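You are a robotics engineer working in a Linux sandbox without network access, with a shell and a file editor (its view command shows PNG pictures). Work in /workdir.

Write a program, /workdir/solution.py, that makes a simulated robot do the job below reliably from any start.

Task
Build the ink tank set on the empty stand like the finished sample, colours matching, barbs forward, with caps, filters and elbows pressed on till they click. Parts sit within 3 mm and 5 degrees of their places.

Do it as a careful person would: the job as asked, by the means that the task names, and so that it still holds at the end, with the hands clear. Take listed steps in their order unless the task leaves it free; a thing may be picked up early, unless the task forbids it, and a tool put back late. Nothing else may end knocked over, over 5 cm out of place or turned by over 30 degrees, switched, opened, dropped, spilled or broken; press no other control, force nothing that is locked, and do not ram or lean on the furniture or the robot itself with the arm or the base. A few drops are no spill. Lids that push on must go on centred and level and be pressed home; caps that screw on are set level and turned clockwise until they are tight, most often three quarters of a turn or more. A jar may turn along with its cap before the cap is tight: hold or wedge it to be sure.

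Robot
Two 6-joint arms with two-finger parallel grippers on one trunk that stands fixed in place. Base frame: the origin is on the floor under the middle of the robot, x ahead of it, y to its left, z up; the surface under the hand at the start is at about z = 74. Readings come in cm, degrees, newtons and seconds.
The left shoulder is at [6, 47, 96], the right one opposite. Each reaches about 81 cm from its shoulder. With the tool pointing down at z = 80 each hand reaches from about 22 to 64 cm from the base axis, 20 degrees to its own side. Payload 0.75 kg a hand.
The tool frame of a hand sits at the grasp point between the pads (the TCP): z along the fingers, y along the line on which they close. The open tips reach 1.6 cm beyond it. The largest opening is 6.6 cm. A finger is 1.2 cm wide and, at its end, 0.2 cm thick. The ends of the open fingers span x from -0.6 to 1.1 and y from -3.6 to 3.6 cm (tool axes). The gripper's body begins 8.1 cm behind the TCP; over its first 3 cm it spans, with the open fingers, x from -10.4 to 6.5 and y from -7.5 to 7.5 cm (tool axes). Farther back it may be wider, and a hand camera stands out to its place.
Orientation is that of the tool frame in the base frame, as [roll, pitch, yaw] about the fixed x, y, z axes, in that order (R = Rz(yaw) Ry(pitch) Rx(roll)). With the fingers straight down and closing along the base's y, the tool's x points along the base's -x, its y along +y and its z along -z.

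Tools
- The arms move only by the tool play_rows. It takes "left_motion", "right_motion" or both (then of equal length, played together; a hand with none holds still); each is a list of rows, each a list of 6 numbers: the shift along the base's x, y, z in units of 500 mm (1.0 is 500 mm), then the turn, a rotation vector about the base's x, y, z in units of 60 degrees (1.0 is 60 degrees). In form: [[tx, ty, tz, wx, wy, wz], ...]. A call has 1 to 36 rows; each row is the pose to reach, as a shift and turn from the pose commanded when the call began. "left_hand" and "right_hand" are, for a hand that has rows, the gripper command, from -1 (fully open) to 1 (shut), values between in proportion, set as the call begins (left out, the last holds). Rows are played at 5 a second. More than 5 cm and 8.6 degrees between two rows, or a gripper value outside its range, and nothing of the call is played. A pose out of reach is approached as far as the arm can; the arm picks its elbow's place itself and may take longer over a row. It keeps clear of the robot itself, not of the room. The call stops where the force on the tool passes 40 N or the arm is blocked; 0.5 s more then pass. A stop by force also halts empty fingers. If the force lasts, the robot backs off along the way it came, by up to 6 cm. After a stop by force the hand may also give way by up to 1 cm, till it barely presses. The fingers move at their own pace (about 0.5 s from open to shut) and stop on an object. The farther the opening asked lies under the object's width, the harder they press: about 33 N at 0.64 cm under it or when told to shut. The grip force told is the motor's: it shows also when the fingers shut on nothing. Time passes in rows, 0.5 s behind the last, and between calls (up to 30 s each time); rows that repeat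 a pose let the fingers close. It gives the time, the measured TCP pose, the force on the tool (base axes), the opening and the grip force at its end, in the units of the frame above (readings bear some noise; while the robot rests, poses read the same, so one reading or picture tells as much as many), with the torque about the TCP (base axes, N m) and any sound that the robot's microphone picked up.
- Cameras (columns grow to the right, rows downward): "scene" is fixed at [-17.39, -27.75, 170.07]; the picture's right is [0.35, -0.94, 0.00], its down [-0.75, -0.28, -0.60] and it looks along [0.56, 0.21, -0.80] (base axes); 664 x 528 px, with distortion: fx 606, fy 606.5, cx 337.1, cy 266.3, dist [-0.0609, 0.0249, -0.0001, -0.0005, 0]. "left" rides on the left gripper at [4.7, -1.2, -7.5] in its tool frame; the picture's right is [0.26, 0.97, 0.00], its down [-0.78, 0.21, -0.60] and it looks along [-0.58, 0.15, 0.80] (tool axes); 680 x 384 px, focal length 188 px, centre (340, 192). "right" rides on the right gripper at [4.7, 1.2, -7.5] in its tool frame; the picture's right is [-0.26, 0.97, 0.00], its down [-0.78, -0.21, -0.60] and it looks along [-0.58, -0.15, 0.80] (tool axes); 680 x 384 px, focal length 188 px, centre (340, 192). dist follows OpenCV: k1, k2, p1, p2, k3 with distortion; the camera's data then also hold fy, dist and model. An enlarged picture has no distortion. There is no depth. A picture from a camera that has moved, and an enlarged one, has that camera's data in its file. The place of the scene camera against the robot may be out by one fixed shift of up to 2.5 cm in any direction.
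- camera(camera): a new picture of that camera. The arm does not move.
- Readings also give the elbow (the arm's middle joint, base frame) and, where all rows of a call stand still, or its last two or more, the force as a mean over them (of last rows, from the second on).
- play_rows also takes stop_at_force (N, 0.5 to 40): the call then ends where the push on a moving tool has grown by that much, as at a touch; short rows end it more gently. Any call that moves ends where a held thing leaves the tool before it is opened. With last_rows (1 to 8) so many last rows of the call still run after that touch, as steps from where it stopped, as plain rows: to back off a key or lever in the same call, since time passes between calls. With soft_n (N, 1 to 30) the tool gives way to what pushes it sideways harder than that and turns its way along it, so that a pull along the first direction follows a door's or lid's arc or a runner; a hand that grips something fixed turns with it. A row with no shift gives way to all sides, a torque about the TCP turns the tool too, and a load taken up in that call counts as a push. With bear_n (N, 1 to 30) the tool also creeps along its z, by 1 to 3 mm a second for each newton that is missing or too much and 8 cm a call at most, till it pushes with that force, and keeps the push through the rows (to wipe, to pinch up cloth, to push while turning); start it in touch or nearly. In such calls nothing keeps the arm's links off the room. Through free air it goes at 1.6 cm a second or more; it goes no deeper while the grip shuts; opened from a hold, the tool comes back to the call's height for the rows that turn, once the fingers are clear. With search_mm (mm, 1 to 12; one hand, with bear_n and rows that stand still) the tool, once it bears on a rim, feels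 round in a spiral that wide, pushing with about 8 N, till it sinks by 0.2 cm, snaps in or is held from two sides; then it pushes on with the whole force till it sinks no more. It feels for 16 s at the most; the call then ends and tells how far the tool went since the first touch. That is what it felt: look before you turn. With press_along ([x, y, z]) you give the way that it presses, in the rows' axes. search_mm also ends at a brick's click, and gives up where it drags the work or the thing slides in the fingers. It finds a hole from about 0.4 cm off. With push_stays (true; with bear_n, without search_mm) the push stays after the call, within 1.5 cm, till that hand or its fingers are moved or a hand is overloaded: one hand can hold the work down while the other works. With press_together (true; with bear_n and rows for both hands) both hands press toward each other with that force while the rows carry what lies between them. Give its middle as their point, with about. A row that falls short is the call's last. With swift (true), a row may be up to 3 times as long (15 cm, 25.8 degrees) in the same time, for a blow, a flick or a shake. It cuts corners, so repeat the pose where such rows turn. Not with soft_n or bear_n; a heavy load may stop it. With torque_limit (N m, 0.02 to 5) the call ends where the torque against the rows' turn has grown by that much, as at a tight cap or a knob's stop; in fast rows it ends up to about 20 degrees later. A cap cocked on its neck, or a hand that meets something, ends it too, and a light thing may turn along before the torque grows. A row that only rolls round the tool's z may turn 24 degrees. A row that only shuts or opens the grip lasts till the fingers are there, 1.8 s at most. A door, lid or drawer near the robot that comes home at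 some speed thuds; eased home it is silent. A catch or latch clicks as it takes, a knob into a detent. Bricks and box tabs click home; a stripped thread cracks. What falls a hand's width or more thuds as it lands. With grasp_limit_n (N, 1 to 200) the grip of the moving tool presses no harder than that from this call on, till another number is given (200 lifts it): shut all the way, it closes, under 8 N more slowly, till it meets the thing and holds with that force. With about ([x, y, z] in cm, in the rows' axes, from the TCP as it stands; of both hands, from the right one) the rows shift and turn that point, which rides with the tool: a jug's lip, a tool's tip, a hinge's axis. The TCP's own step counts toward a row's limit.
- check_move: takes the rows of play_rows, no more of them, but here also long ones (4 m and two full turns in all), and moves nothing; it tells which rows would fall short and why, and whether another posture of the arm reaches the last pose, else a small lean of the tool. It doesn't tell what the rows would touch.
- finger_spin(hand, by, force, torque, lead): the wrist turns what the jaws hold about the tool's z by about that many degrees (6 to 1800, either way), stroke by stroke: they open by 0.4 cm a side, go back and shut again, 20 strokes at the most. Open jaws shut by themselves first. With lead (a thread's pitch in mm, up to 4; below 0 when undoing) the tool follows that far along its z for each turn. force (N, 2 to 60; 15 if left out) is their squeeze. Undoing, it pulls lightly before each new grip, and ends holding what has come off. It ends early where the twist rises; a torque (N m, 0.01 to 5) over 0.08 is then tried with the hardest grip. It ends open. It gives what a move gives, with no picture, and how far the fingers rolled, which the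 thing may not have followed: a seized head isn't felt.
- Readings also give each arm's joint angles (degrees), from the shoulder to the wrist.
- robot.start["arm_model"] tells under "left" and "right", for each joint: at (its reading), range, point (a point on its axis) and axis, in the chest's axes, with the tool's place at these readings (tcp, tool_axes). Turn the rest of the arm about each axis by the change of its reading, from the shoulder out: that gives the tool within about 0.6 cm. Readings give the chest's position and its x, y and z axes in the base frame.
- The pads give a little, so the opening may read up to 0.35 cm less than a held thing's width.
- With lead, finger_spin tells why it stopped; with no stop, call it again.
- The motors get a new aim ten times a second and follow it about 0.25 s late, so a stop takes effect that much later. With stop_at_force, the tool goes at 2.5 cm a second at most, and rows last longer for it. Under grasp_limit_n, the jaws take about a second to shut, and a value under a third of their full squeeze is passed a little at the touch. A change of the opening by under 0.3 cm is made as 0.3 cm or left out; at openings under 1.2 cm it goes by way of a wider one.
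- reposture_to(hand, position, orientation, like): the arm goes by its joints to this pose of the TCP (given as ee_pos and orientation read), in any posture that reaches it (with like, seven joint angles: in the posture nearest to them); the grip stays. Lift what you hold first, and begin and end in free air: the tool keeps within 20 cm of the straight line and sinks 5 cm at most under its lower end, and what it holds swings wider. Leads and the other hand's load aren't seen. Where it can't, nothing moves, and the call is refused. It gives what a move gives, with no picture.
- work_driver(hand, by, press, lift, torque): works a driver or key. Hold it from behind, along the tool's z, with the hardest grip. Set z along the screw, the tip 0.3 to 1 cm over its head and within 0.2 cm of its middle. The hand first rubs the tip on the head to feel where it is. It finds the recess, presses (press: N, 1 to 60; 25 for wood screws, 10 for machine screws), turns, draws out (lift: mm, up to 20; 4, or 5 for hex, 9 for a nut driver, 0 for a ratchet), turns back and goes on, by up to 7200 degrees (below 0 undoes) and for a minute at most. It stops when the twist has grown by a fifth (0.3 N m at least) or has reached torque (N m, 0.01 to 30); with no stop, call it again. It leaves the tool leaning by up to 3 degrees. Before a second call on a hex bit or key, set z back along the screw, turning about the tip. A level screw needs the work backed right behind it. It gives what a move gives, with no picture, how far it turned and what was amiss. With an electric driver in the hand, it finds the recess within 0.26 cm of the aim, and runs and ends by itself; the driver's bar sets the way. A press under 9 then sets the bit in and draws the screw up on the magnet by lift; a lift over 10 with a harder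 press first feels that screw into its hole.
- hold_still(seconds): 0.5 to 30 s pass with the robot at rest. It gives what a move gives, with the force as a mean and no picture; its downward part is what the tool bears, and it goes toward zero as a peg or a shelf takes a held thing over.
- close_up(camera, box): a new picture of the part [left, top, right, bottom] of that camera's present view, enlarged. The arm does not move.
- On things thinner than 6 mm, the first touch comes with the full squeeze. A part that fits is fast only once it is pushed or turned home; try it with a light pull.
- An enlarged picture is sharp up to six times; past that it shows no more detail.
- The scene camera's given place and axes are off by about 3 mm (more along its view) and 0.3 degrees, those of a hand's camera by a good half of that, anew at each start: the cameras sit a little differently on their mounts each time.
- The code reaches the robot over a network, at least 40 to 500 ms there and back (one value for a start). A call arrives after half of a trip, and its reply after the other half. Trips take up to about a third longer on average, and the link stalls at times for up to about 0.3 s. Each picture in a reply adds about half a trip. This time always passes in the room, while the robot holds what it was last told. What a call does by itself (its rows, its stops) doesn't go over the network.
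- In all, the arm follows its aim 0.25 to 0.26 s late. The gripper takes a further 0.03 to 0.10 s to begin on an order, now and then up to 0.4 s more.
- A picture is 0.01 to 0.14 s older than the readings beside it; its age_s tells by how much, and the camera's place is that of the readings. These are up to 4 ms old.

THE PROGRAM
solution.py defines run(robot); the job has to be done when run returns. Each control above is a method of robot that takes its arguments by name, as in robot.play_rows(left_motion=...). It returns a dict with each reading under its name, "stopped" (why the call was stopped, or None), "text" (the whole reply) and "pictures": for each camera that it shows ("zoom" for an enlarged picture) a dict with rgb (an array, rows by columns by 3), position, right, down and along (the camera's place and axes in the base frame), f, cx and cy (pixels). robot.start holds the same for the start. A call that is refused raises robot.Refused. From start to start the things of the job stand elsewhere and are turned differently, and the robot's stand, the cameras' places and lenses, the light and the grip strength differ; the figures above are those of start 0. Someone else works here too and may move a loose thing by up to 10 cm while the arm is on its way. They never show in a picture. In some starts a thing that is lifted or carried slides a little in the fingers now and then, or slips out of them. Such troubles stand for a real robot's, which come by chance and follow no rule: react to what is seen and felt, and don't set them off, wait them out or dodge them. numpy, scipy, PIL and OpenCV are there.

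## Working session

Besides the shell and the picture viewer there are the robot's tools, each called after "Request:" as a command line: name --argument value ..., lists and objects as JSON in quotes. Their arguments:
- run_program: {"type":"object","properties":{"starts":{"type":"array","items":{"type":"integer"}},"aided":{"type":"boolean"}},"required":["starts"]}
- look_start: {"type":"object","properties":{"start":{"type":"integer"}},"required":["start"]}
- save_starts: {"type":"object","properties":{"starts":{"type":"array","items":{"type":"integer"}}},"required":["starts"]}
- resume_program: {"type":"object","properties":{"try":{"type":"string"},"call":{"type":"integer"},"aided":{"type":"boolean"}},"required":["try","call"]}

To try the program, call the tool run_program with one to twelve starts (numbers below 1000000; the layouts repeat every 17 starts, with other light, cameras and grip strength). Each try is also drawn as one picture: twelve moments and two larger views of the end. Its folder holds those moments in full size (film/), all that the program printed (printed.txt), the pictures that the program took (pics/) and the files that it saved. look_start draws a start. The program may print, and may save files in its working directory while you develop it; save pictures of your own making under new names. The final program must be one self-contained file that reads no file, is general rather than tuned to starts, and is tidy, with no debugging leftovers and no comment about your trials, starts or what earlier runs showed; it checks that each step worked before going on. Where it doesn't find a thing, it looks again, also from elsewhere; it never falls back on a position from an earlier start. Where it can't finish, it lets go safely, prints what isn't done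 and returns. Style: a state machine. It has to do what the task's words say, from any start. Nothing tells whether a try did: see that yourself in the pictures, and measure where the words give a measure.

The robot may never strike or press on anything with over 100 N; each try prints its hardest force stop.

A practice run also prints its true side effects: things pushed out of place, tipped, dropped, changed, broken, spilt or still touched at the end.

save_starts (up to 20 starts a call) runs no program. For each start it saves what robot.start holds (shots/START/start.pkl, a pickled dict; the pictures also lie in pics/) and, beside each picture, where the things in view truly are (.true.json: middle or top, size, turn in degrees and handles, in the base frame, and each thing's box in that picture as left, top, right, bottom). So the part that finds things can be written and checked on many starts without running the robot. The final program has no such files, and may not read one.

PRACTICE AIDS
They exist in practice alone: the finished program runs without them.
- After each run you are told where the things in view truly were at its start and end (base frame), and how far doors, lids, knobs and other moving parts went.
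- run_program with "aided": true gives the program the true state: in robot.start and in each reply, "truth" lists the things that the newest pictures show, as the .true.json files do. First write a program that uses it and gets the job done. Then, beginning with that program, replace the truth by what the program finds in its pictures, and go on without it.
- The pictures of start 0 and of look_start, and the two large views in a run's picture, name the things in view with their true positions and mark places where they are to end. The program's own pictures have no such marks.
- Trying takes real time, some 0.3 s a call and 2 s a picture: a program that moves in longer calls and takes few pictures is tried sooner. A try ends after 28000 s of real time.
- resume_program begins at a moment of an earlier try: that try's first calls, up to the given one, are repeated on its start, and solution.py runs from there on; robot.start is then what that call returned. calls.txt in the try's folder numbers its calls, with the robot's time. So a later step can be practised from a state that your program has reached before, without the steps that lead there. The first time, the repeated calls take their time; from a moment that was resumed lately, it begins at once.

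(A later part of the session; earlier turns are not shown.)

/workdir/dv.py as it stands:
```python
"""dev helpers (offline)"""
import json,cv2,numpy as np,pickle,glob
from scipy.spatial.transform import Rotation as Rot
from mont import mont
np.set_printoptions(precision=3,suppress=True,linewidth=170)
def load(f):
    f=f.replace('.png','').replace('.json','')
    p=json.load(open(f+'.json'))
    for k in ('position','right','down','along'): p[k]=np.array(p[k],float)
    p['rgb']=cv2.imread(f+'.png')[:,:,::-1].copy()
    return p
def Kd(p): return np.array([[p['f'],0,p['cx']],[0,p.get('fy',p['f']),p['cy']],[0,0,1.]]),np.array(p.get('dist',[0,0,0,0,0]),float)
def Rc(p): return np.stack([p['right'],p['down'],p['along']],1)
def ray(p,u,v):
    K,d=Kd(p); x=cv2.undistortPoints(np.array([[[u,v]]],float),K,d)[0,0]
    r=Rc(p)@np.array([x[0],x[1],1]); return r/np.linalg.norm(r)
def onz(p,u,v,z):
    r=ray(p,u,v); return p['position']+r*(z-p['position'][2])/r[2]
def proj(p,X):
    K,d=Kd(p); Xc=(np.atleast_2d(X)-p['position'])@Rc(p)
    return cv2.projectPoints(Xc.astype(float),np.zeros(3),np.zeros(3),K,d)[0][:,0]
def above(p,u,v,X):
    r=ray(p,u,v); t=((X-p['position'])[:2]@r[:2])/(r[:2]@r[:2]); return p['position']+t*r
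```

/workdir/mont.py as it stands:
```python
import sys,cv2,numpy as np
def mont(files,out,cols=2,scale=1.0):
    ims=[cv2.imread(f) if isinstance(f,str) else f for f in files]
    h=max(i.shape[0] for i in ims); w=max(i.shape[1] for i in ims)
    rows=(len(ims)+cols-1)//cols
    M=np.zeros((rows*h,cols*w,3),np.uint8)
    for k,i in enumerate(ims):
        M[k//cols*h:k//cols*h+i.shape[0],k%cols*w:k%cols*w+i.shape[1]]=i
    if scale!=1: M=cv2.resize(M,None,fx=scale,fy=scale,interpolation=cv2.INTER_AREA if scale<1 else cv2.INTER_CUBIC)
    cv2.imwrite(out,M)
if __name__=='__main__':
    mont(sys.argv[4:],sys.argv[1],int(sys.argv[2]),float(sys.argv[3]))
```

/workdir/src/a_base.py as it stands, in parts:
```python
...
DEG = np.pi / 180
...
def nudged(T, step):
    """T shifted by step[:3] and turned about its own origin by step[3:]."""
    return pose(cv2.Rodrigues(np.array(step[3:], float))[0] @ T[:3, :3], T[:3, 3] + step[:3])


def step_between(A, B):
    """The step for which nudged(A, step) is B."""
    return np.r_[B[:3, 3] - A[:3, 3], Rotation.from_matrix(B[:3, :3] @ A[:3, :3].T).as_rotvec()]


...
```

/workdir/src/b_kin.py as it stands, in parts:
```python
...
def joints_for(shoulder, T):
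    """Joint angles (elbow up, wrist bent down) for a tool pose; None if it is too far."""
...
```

View /workdir/tmp/m1.png

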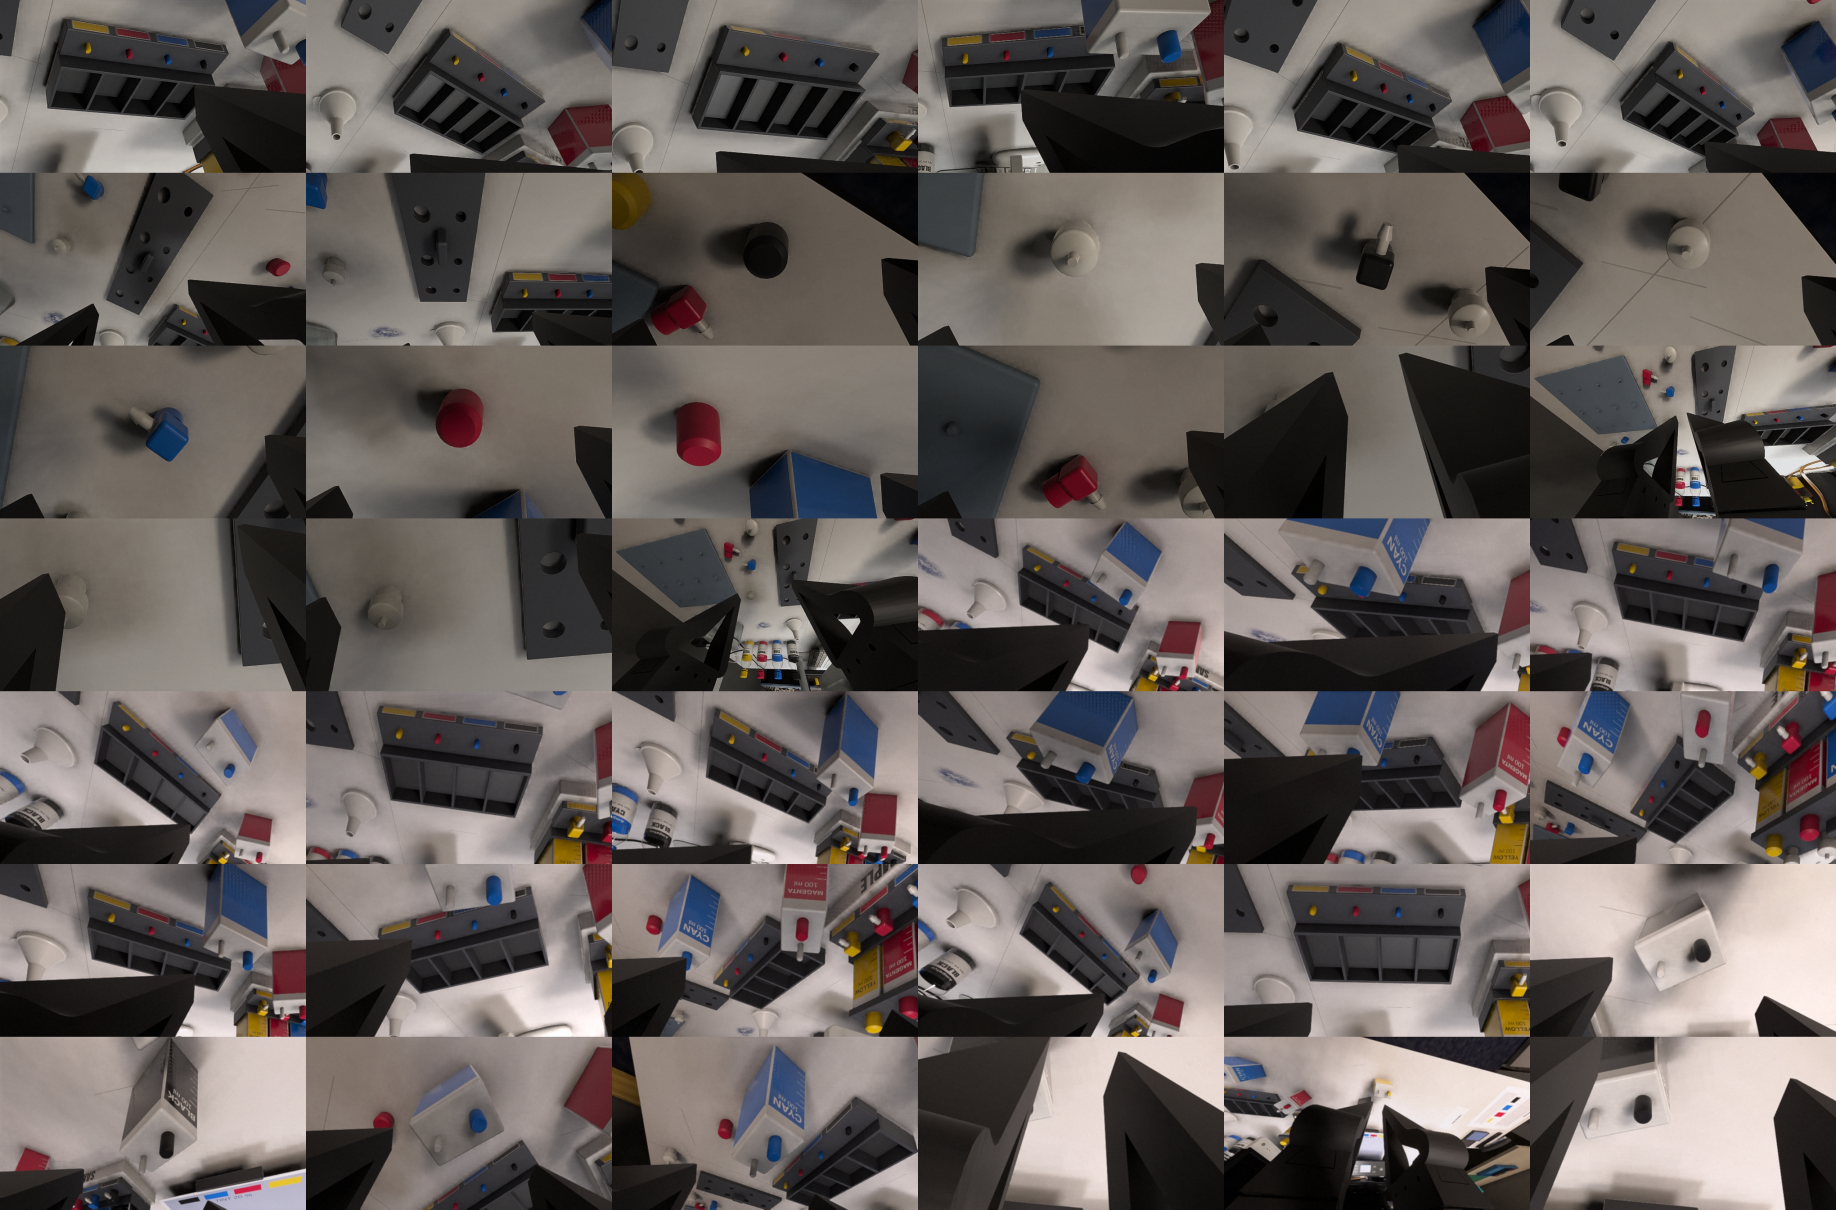

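```bash
cd /workdir; cat >> dv.py <<'E'
SH={'left':np.array([6,47,96.]),'right':np.array([6,-47,96.])}
SG={'left':np.array([-1,1,1,-1,1,-1]),'right':np.ones(6)}
def rpose(r,h):
    T=np.eye(4); T[:3,:3]=Rot.from_euler('xyz',r[h+'_orientation'],degrees=True).as_matrix(); T[:3,3]=r[h+'_ee_pos']; return T
def rq(r,h): return np.radians(np.delete(r[h+'_joint angles'],2)*SG[h])
def pics(run):
    """[(tag,hand,picture,last reading)]"""
    log=pickle.load(open(run+'/log.pkl','rb')); fs=[f for f in sorted(glob.glob(run+'/pics/*.png'),key=lambda f:int(f.split('/')[-1].split('_')[0])) if '/000_' not in f]; out=[]; k=0
    for n,kw,r in log:
        if 'left_ee_pos' in r: last=r
        if n in('camera','close_up'):
            p=load(fs[k]); p['file']=fs[k]; k+=1; out.append((kw['tag'],kw['camera'],p,dict(last,truth=r.get('truth'))))
    return out
E
python3 - <<'E'
from dv import *; from lib import *
log=pickle.load(open('runs/005_start15/log.pkl','rb'))
for h in ['right']:
    C=rpose(log[0][2],h); k=0; prev=None
    for n,kw,r in log[1:]:
        if h+'_motion' in kw:
            row=np.array(kw[h+'_motion'][-1]); C=nudged(C,np.r_[row[:3]*50,row[3:]*60*DEG])
            T=rpose(r,h); qc=joints_for(SH[h],C); k+=1
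            if k<77 and (k>16 or k%2): print(np.round(row[:3]*50,2) if k>16 else '', 'd',np.round(step_between(prev,T)[:3],2) if k>16 else '','lag',np.round((qc-joints_for(SH[h],T))/DEG,2),r[h+'_wrist_force'])
            prev=T
E
```

```text
 d  lag [ 0.26 -0.42  0.26 -0.22 -0.07  0.19] [3.6, 2.3, 2.0]
 d  lag [-0.01 -0.22 -2.02  0.21  0.95  0.01] [-1.1, -3.7, -1.5]
 d  lag [ 0.42  0.02 -0.48 -0.8  -0.74  0.72] [-3.6, -1.0, -1.3]
 d  lag [ 0.12 -0.95 -0.05 -0.24  0.15  0.5 ] [3.2, 4.2, 0.7]
 d  lag [-0.13 -1.27 -0.04  0.54 -0.03 -0.22] [2.2, 5.9, -0.6]
 d  lag [-0.33 -0.75 -0.2   0.34  0.15 -0.53] [2.6, 4.8, 0.8]
 d  lag [-0.02  0.46 -0.98  0.31  0.29 -0.14] [-2.8, -3.7, -1.2]
 d  lag [ 0.71  0.34 -1.43 -1.45  0.4   1.8 ] [-3.1, -3.8, -0.8]
[0.12 0.   0.  ] d [0.06 0.04 0.04] lag [ 0.32  0.21 -1.19 -1.46  0.24  1.7 ] [-5.0, -4.1, 0.5]
[0.12 0.   0.  ] d [0.06 0.06 0.07] lag [ 0.21  0.33 -1.32 -1.31  0.45  1.48] [-4.3, -4.7, 0.2]
[0.12 0.   0.  ] d [0.09 0.09 0.03] lag [ 0.11  0.31 -1.27 -1.17  0.52  1.27] [-3.3, -4.6, -0.9]
[0.12 0.   0.  ] d [ 0.11 -0.04 -0.01] lag [ 0.09  0.36 -1.38 -0.93  0.57  1.05] [-5.1, -3.3, -0.9]
[0.12 0.   0.  ] d [0.12 0.05 0.01] lag [ 0.08  0.28 -1.17 -1.05  0.35  1.22] [-3.6, -4.7, -0.2]
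[0.12 0.   0.  ] d [ 0.12  0.01 -0.07] lag [ 0.04  0.21 -1.21 -0.87  0.45  0.96] [-4.8, -4.4, -0.3]
[0.12 0.   0.  ] d [0.2  0.01 0.05] lag [ 0.1   0.14 -0.99 -0.96  0.29  1.08] [-4.4, -4.4, -0.4]
[0.12 0.   0.  ] d [ 0.14 -0.03 -0.02] lag [ 0.15  0.14 -1.03 -1.01  0.33  1.16] [-4.0, -4.7, -0.6]
[0.12 0.   0.  ] d [0.08 0.07 0.06] lag [ 0.05  0.18 -1.01 -0.88  0.38  0.98] [-3.8, -4.2, -0.4]
[0.12 0.   0.  ] d [ 0.11 -0.01 -0.05] lag [ 0.05  0.17 -1.1  -0.88  0.47  0.98] [-4.1, -3.7, -0.2]
[-0.12  0.    0.  ] d [ 0.01  0.   -0.03] lag [ 0.17 -0.05 -0.75 -1.03  0.24  1.2 ] [-2.6, -1.4, 0.6]
[-0.12  0.    0.  ] d [0.02 0.01 0.01] lag [ 0.27 -0.2  -0.52 -1.11  0.27  1.2 ] [0.9, -0.1, 0.4]
[-0.12  0.    0.  ] d [0.02 0.01 0.01] lag [ 0.36 -0.35 -0.3  -1.1   0.3   1.18] [2.2, 1.9, 2.0]
[-0.12  0.    0.  ] d [-0.19  0.   -0.21] lag [ 0.33 -0.52 -0.32 -1.19  0.19  1.31] [2.7, 1.9, 0.4]
[-0.12  0.    0.  ] d [-0.09 -0.03 -0.13] lag [ 0.38 -0.68 -0.23 -1.27  0.06  1.42] [4.1, 3.4, -0.2]
[-0.12  0.    0.  ] d [-0.14 -0.02 -0.14] lag [ 0.38 -0.77 -0.33 -1.28  0.16  1.43] [3.8, 3.4, 1.3]
[-0.12  0.    0.  ] d [-0.09 -0.06 -0.19] lag [ 0.46 -0.91 -0.45 -1.38  0.32  1.57] [4.2, 4.6, -0.4]
[-0.12  0.    0.  ] d [-0.19  0.1  -0.1 ] lag [ 0.31 -1.09 -0.26 -1.22  0.12  1.31] [5.2, 3.9, -0.9]
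[-0.12  0.    0.  ] d [-0.15 -0.03 -0.18] lag [ 0.32 -1.19 -0.43 -1.22  0.29  1.31] [5.1, 4.2, -0.7]
[-0.12  0.    0.  ] d [-0.04 -0.05 -0.04] lag [ 0.43 -1.29 -0.31 -1.38  0.17  1.55] [5.0, 4.9, -0.1]
[0.   0.12 0.  ] d [-0.11  0.12  0.  ] lag [ 0.33 -1.16 -0.53 -1.25  0.26  1.35] [2.5, 2.6, -1.8]
[0.   0.12 0.  ] d [0.   0.   0.02] lag [ 0.39 -0.99 -0.77 -1.11  0.33  1.27] [1.8, 1.5, -1.2]
[0.   0.12 0.  ] d [-0.04  0.05  0.02] lag [ 0.42 -0.83 -0.99 -1.14  0.39  1.31] [-1.3, -0.7, -2.1]
[0.   0.12 0.  ] d [-0.13  0.13  0.03] lag [ 0.31 -0.66 -1.22 -1.13  0.44  1.3 ] [-0.5, -0.9, -2.0]
[0.   0.12 0.  ] d [-0.01  0.16  0.16] lag [ 0.27 -0.5  -1.23 -1.06  0.5   1.2 ] [-2.9, -2.5, -0.8]
[0.   0.12 0.  ] d [0.06 0.08 0.15] lag [ 0.35 -0.34 -1.28 -1.15  0.59  1.34] [-3.4, -4.1, -0.4]
[0.   0.12 0.  ] d [-0.07  0.14  0.14] lag [ 0.29 -0.13 -1.37 -1.14  0.58  1.2 ] [-3.4, -3.5, -1.1]
[0.   0.12 0.  ] d [0.06 0.08 0.17] lag [ 0.37  0.04 -1.4  -1.23  0.64  1.35] [-3.4, -4.5, -0.3]
[0.   0.12 0.  ] d [0.07 0.13 0.22] lag [ 0.43  0.15 -1.16 -1.3   0.4   1.46] [-3.4, -4.5, -0.4]
[0.   0.12 0.  ] d [-0.07  0.09  0.04] lag [ 0.39  0.34 -1.44 -1.22  0.59  1.36] [-4.5, -4.8, 0.1]
[ 0.   -0.12  0.  ] d [0.02 0.04 0.04] lag [ 0.27  0.17 -1.11 -1.08  0.52  1.15] [-3.3, -2.7, 0.0]
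[ 0.   -0.12  0.  ] d [0.01 0.01 0.  ] lag [ 0.15 -0.02 -0.8  -0.88  0.39  0.96] [-0.8, -0.5, 0.3]
[ 0.   -0.12  0.  ] d [0. 0. 0.] lag [ 0.08 -0.18 -0.54 -0.92  0.29  1.02] [-0.3, -0.7, 0.9]
[ 0.   -0.12  0.  ] d [ 0.04 -0.04 -0.01] lag [ 0.07 -0.34 -0.29 -1.05  0.2   1.22] [0.2, 0.2, 0.3]
[ 0.   -0.12  0.  ] d [ 0.05 -0.1  -0.11] lag [ 0.1  -0.51 -0.24 -1.08  0.32  1.26] [1.8, 2.6, 0.5]
[ 0.   -0.12  0.  ] d [-0.06 -0.06 -0.17] lag [-0.   -0.71 -0.17 -0.97  0.24  1.08] [2.9, 3.4, 0.7]
[ 0.   -0.12  0.  ] d [-0.08 -0.17 -0.29] lag [-0.07 -0.87 -0.37 -0.69  0.3   0.78] [2.8, 3.9, -0.1]
[ 0.   -0.12  0.  ] d [ 0.11 -0.16 -0.01] lag [ 0.06 -1.   -0.14 -0.87  0.1   1.05] [2.4, 3.4, -0.8]
[ 0.   -0.12  0.  ] d [-0.12 -0.1  -0.26] lag [-0.06 -1.18 -0.25 -0.73  0.08  0.83] [4.2, 5.6, -0.7]
[ 0.   -0.12  0.  ] d [-0.02 -0.2  -0.19] lag [-0.01 -1.24 -0.51 -0.78  0.3   0.91] [5.3, 5.5, -1.3]
[0.   0.   0.12] d [-0.01  0.    0.01] lag [ 0.02 -1.3  -0.63 -1.01  0.49  1.13] [3.5, 3.7, -0.9]
[0.   0.   0.12] d [-0.01 -0.02  0.  ] lag [ 0.01 -1.39 -0.69 -0.86  0.54  0.9 ] [3.1, 3.9, -1.5]
[0.   0.   0.12] d [ 0.   -0.02  0.12] lag [ 0.02 -1.35 -0.75 -0.88  0.56  0.93] [3.5, 3.1, -1.5]
[0.   0.   0.12] d [-0.03 -0.03  0.08] lag [ 0.02 -1.3  -0.91 -0.86  0.67  0.91] [3.5, 3.7, -2.2]
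[0.   0.   0.12] d [-0.04 -0.07 -0.04] lag [ 0.07 -1.38 -0.99 -1.06  0.53  1.2 ] [1.8, 1.5, -3.2]
[0.   0.   0.12] d [ 0.04 -0.06  0.01] lag [ 0.14 -1.46 -1.03 -1.01  0.56  1.13] [1.4, 1.6, -2.9]
[0.   0.   0.12] d [-0.02 -0.02  0.09] lag [ 0.16 -1.49 -0.96 -1.17  0.31  1.37] [-0.6, 0.9, -3.1]
[0.   0.   0.12] d [ 0.   -0.01  0.04] lag [ 0.17 -1.57 -0.96 -1.18  0.29  1.38] [-0.4, 0.4, -3.6]
[0.   0.   0.12] d [-0.01 -0.01  0.28] lag [ 0.14 -1.34 -1.08 -1.02  0.38  1.13] [1.2, 1.9, -2.7]
[0.   0.   0.12] d [-0.01 -0.02  0.02] lag [ 0.15 -1.37 -1.24 -1.01  0.57  1.13] [0.6, 0.3, -2.9]
[ 0.    0.   -0.12] d [0.02 0.02 0.03] lag [ 0.15 -1.32 -1.02 -1.03  0.3   1.16] [1.3, 1.4, -2.1]
[ 0.    0.   -0.12] d [0.02 0.03 0.05] lag [ 0.15 -1.23 -0.86 -1.03  0.15  1.16] [2.5, 2.6, -1.6]
[ 0.    0.   -0.12] d [0.03 0.01 0.05] lag [ 0.16 -1.12 -0.73 -1.06  0.01  1.2 ] [1.3, 2.1, -0.9]
[ 0.    0.   -0.12] d [0.04 0.05 0.05] lag [ 0.15 -1.01 -0.69 -1.04  0.16  1.18] [1.3, 2.3, -0.4]
[ 0.    0.   -0.12] d [0.03 0.04 0.09] lag [ 0.15 -0.88 -0.56 -1.04  0.1   1.17] [2.9, 3.2, -0.1]
[ 0.    0.   -0.12] d [0.04 0.05 0.05] lag [ 0.14 -0.77 -0.53 -1.01  0.25  1.15] [2.9, 2.0, -0.5]
[ 0.    0.   -0.12] d [0.05 0.04 0.01] lag [ 0.15 -0.75 -0.33 -1.04  0.14  1.18] [1.6, 1.2, 0.3]
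[ 0.    0.   -0.12] d [0.04 0.03 0.04] lag [ 0.17 -0.65 -0.24 -1.15  0.16  1.22] [3.4, 3.5, -0.2]
[ 0.    0.   -0.12] d [0.01 0.01 0.01] lag [ 0.17 -0.55 -0.19 -1.15  0.1   1.23] [3.1, 2.9, 0.9]
[ 0.    0.   -0.12] d [0.01 0.01 0.01] lag [ 0.17 -0.45 -0.14 -1.16  0.05  1.24] [3.1, 3.3, 0.9]
```

```bash
cd /workdir; python3 -c "import matplotlib; print(matplotlib.__version__)"; cat >> dv.py <<'E'
def plot(panels,out,cols=3,w=520,h=260):
    ims=[]
    C=[(200,0,0),(0,0,220),(0,150,0),(0,150,200),(150,0,150),(90,90,90)]
    for title,series in panels:
        im=np.full((h,w,3),255,np.uint8); S=[np.asarray(s,float) for s in series]; S=[np.c_[np.arange(len(s)),s] if s.ndim==1 else s for s in S]
        a=np.vstack(S).min(0); b=np.vstack(S).max(0)+1e-9
        for k,s in enumerate(S):
            P=((s-a)/(b-a)*[w-30,-(h-45)]+[15,h-12]).astype(np.int32)
            if not title.startswith('.'): cv2.polylines(im,[P],False,C[k%6],1,cv2.LINE_AA)
            for p in P: cv2.circle(im,tuple(map(int,p)),2,C[k%6],-1)
        cv2.putText(im,f'{title} x[{a[0]:.2f},{b[0]:.2f}] y[{a[1]:.2f},{b[1]:.2f}]',(5,16),0,0.5,(0,0,0),1,cv2.LINE_AA); cv2.rectangle(im,(0,0),(w-1,h-1),(0,0,0)); ims.append(im)
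    mont(ims,out,cols)
E
python3 - <<'E'
from dv import *; from lib import *
P=[]
for run,h in [('runs/005_start15','right'),('runs/005_start0','left')]:
    log=pickle.load(open(run+'/log.pkl','rb'))
    C=rpose(log[0][2],h); Q=[];QC=[];QI=[]
    for n,kw,r in log[1:]:
        if h+'_motion' in kw:
            row=np.array(kw[h+'_motion'][-1]); C=nudged(C,np.r_[row[:3]*50,row[3:]*60*DEG])
            if kw.get('tag')=='small': Q.append(rq(r,h)/DEG); QC.append(joints_for(SH[h],C)/DEG); QI.append(joints_for(SH[h],rpose(r,h))/DEG)
            last=r
    print('final lag',step_between(rpose(last,h),C))
    Q=np.array(Q);QC=np.array(QC);QI=np.array(QI)
    for j in range(6): P.append((f'{h} j{j}',[QC[:,j],Q[:,j],QI[:,j]]))
plot(P,'tmp/m1.png',3,520,220)
E
```

```text
final lag [ 0.328  0.015  0.577  0.013 -0.011 -0.001]
final lag [-0.227 -0.069 -0.585  0.007 -0.003  0.004]Traceback (most recent call last):
  File "<string>", line 1, in <module>
    import matplotlib; print(matplotlib.__version__)
    ^^^^^^^^^^^^^^^^^
ModuleNotFoundError: No module named 'matplotlib'
```

View /workdir/tmp/m1.png

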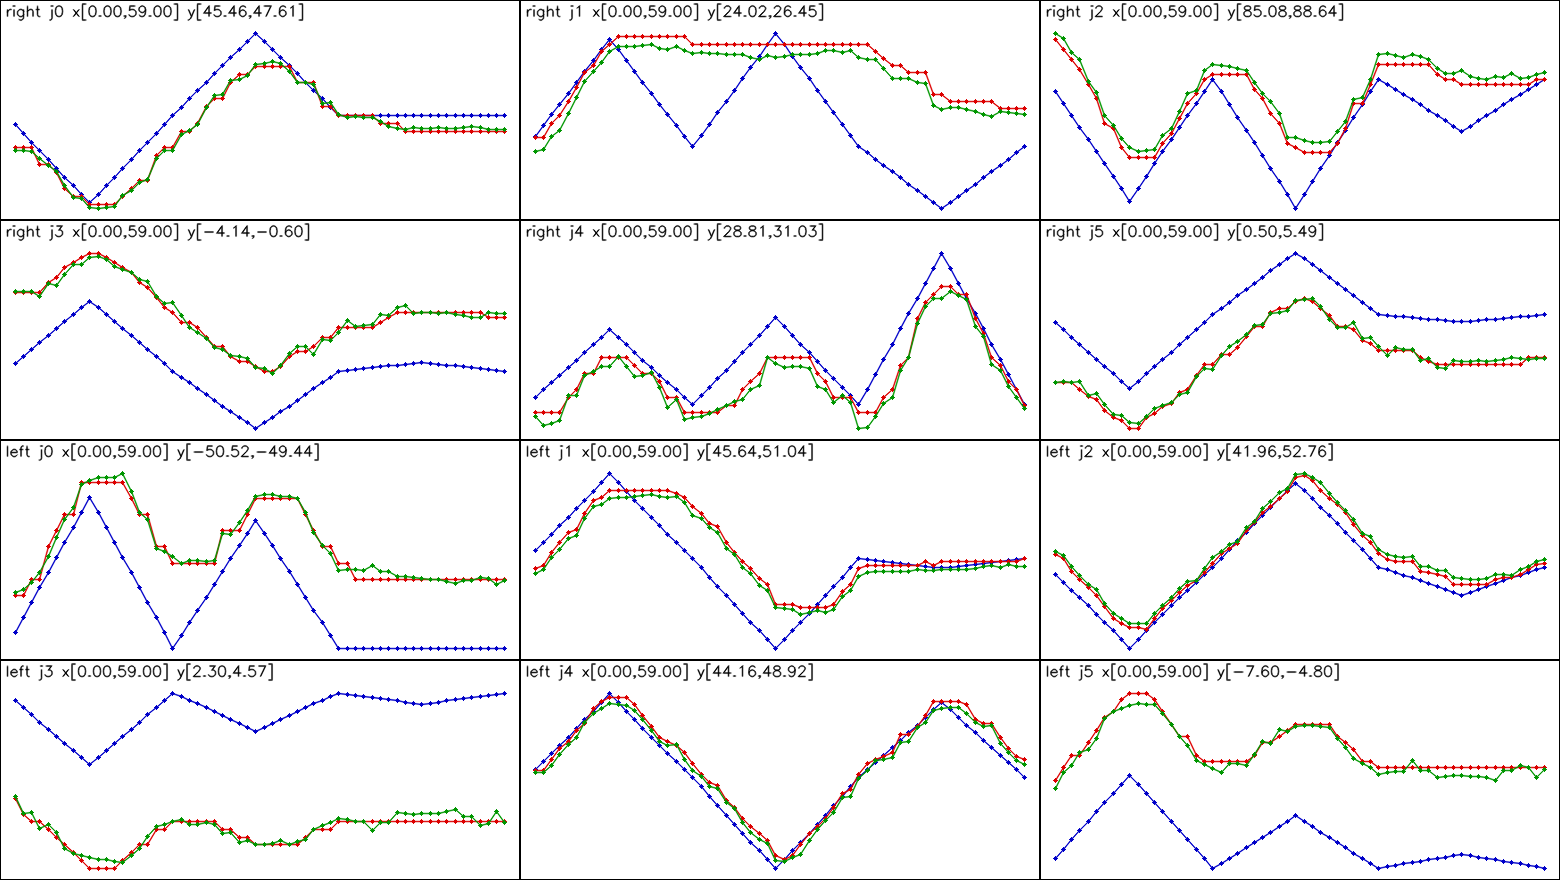

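```bash
cd /workdir; python3 - <<'E'
from dv import *
L=pics('runs/005_start15')
print([(i,t,p['file'][-12:-9]) for i,(t,h,p,r) in enumerate(L) if t!='stand'])
ims=[p['rgb'][::-1,::-1,::-1][:,150:530] for t,h,p,r in L if t.split()[-1] in('cap','filter','elbow','tank')]
z=cv2.imread('runs/003_start0/pics/003_zoom.png')
ims+= [cv2.resize(z[35:195,310:470],(380,384),interpolation=cv2.INTER_CUBIC),cv2.resize(z[315:425,295:405],(380,384),interpolation=cv2.INTER_CUBIC)]
mont(ims,'tmp/m1.png',5,1)
E
```

```text
[(14, 'tank cover plate', '109'), (15, 'tank cover plate', '111'), (16, 'black filler cap', '116'), (17, 'black filler cap', '119'), (18, 'white disc filter', '124'), (19, 'black outlet elbow', '129'), (20, 'black outlet elbow', '131'), (21, 'blue filler cap', '136'), (22, 'blue outlet elbow', '141'), (23, 'white disc filter', '145'), (24, 'yellow outlet elbow', '150'), (25, 'fingers', '157'), (26, 'fingers', '58_'), (27, 'fingers', '161'), (28, 'fingers', '164'), (29, 'fingers', '65_'), (44, 'black square tank', '266'), (45, 'black square tank', '269'), (46, 'blue square tank', '273'), (47, 'blue square tank', '275'), (48, 'fingers', '280'), (49, 'fingers', '281'), (50, 'fingers', '285'), (51, 'fingers', '288'), (52, 'fingers', '289')]
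```

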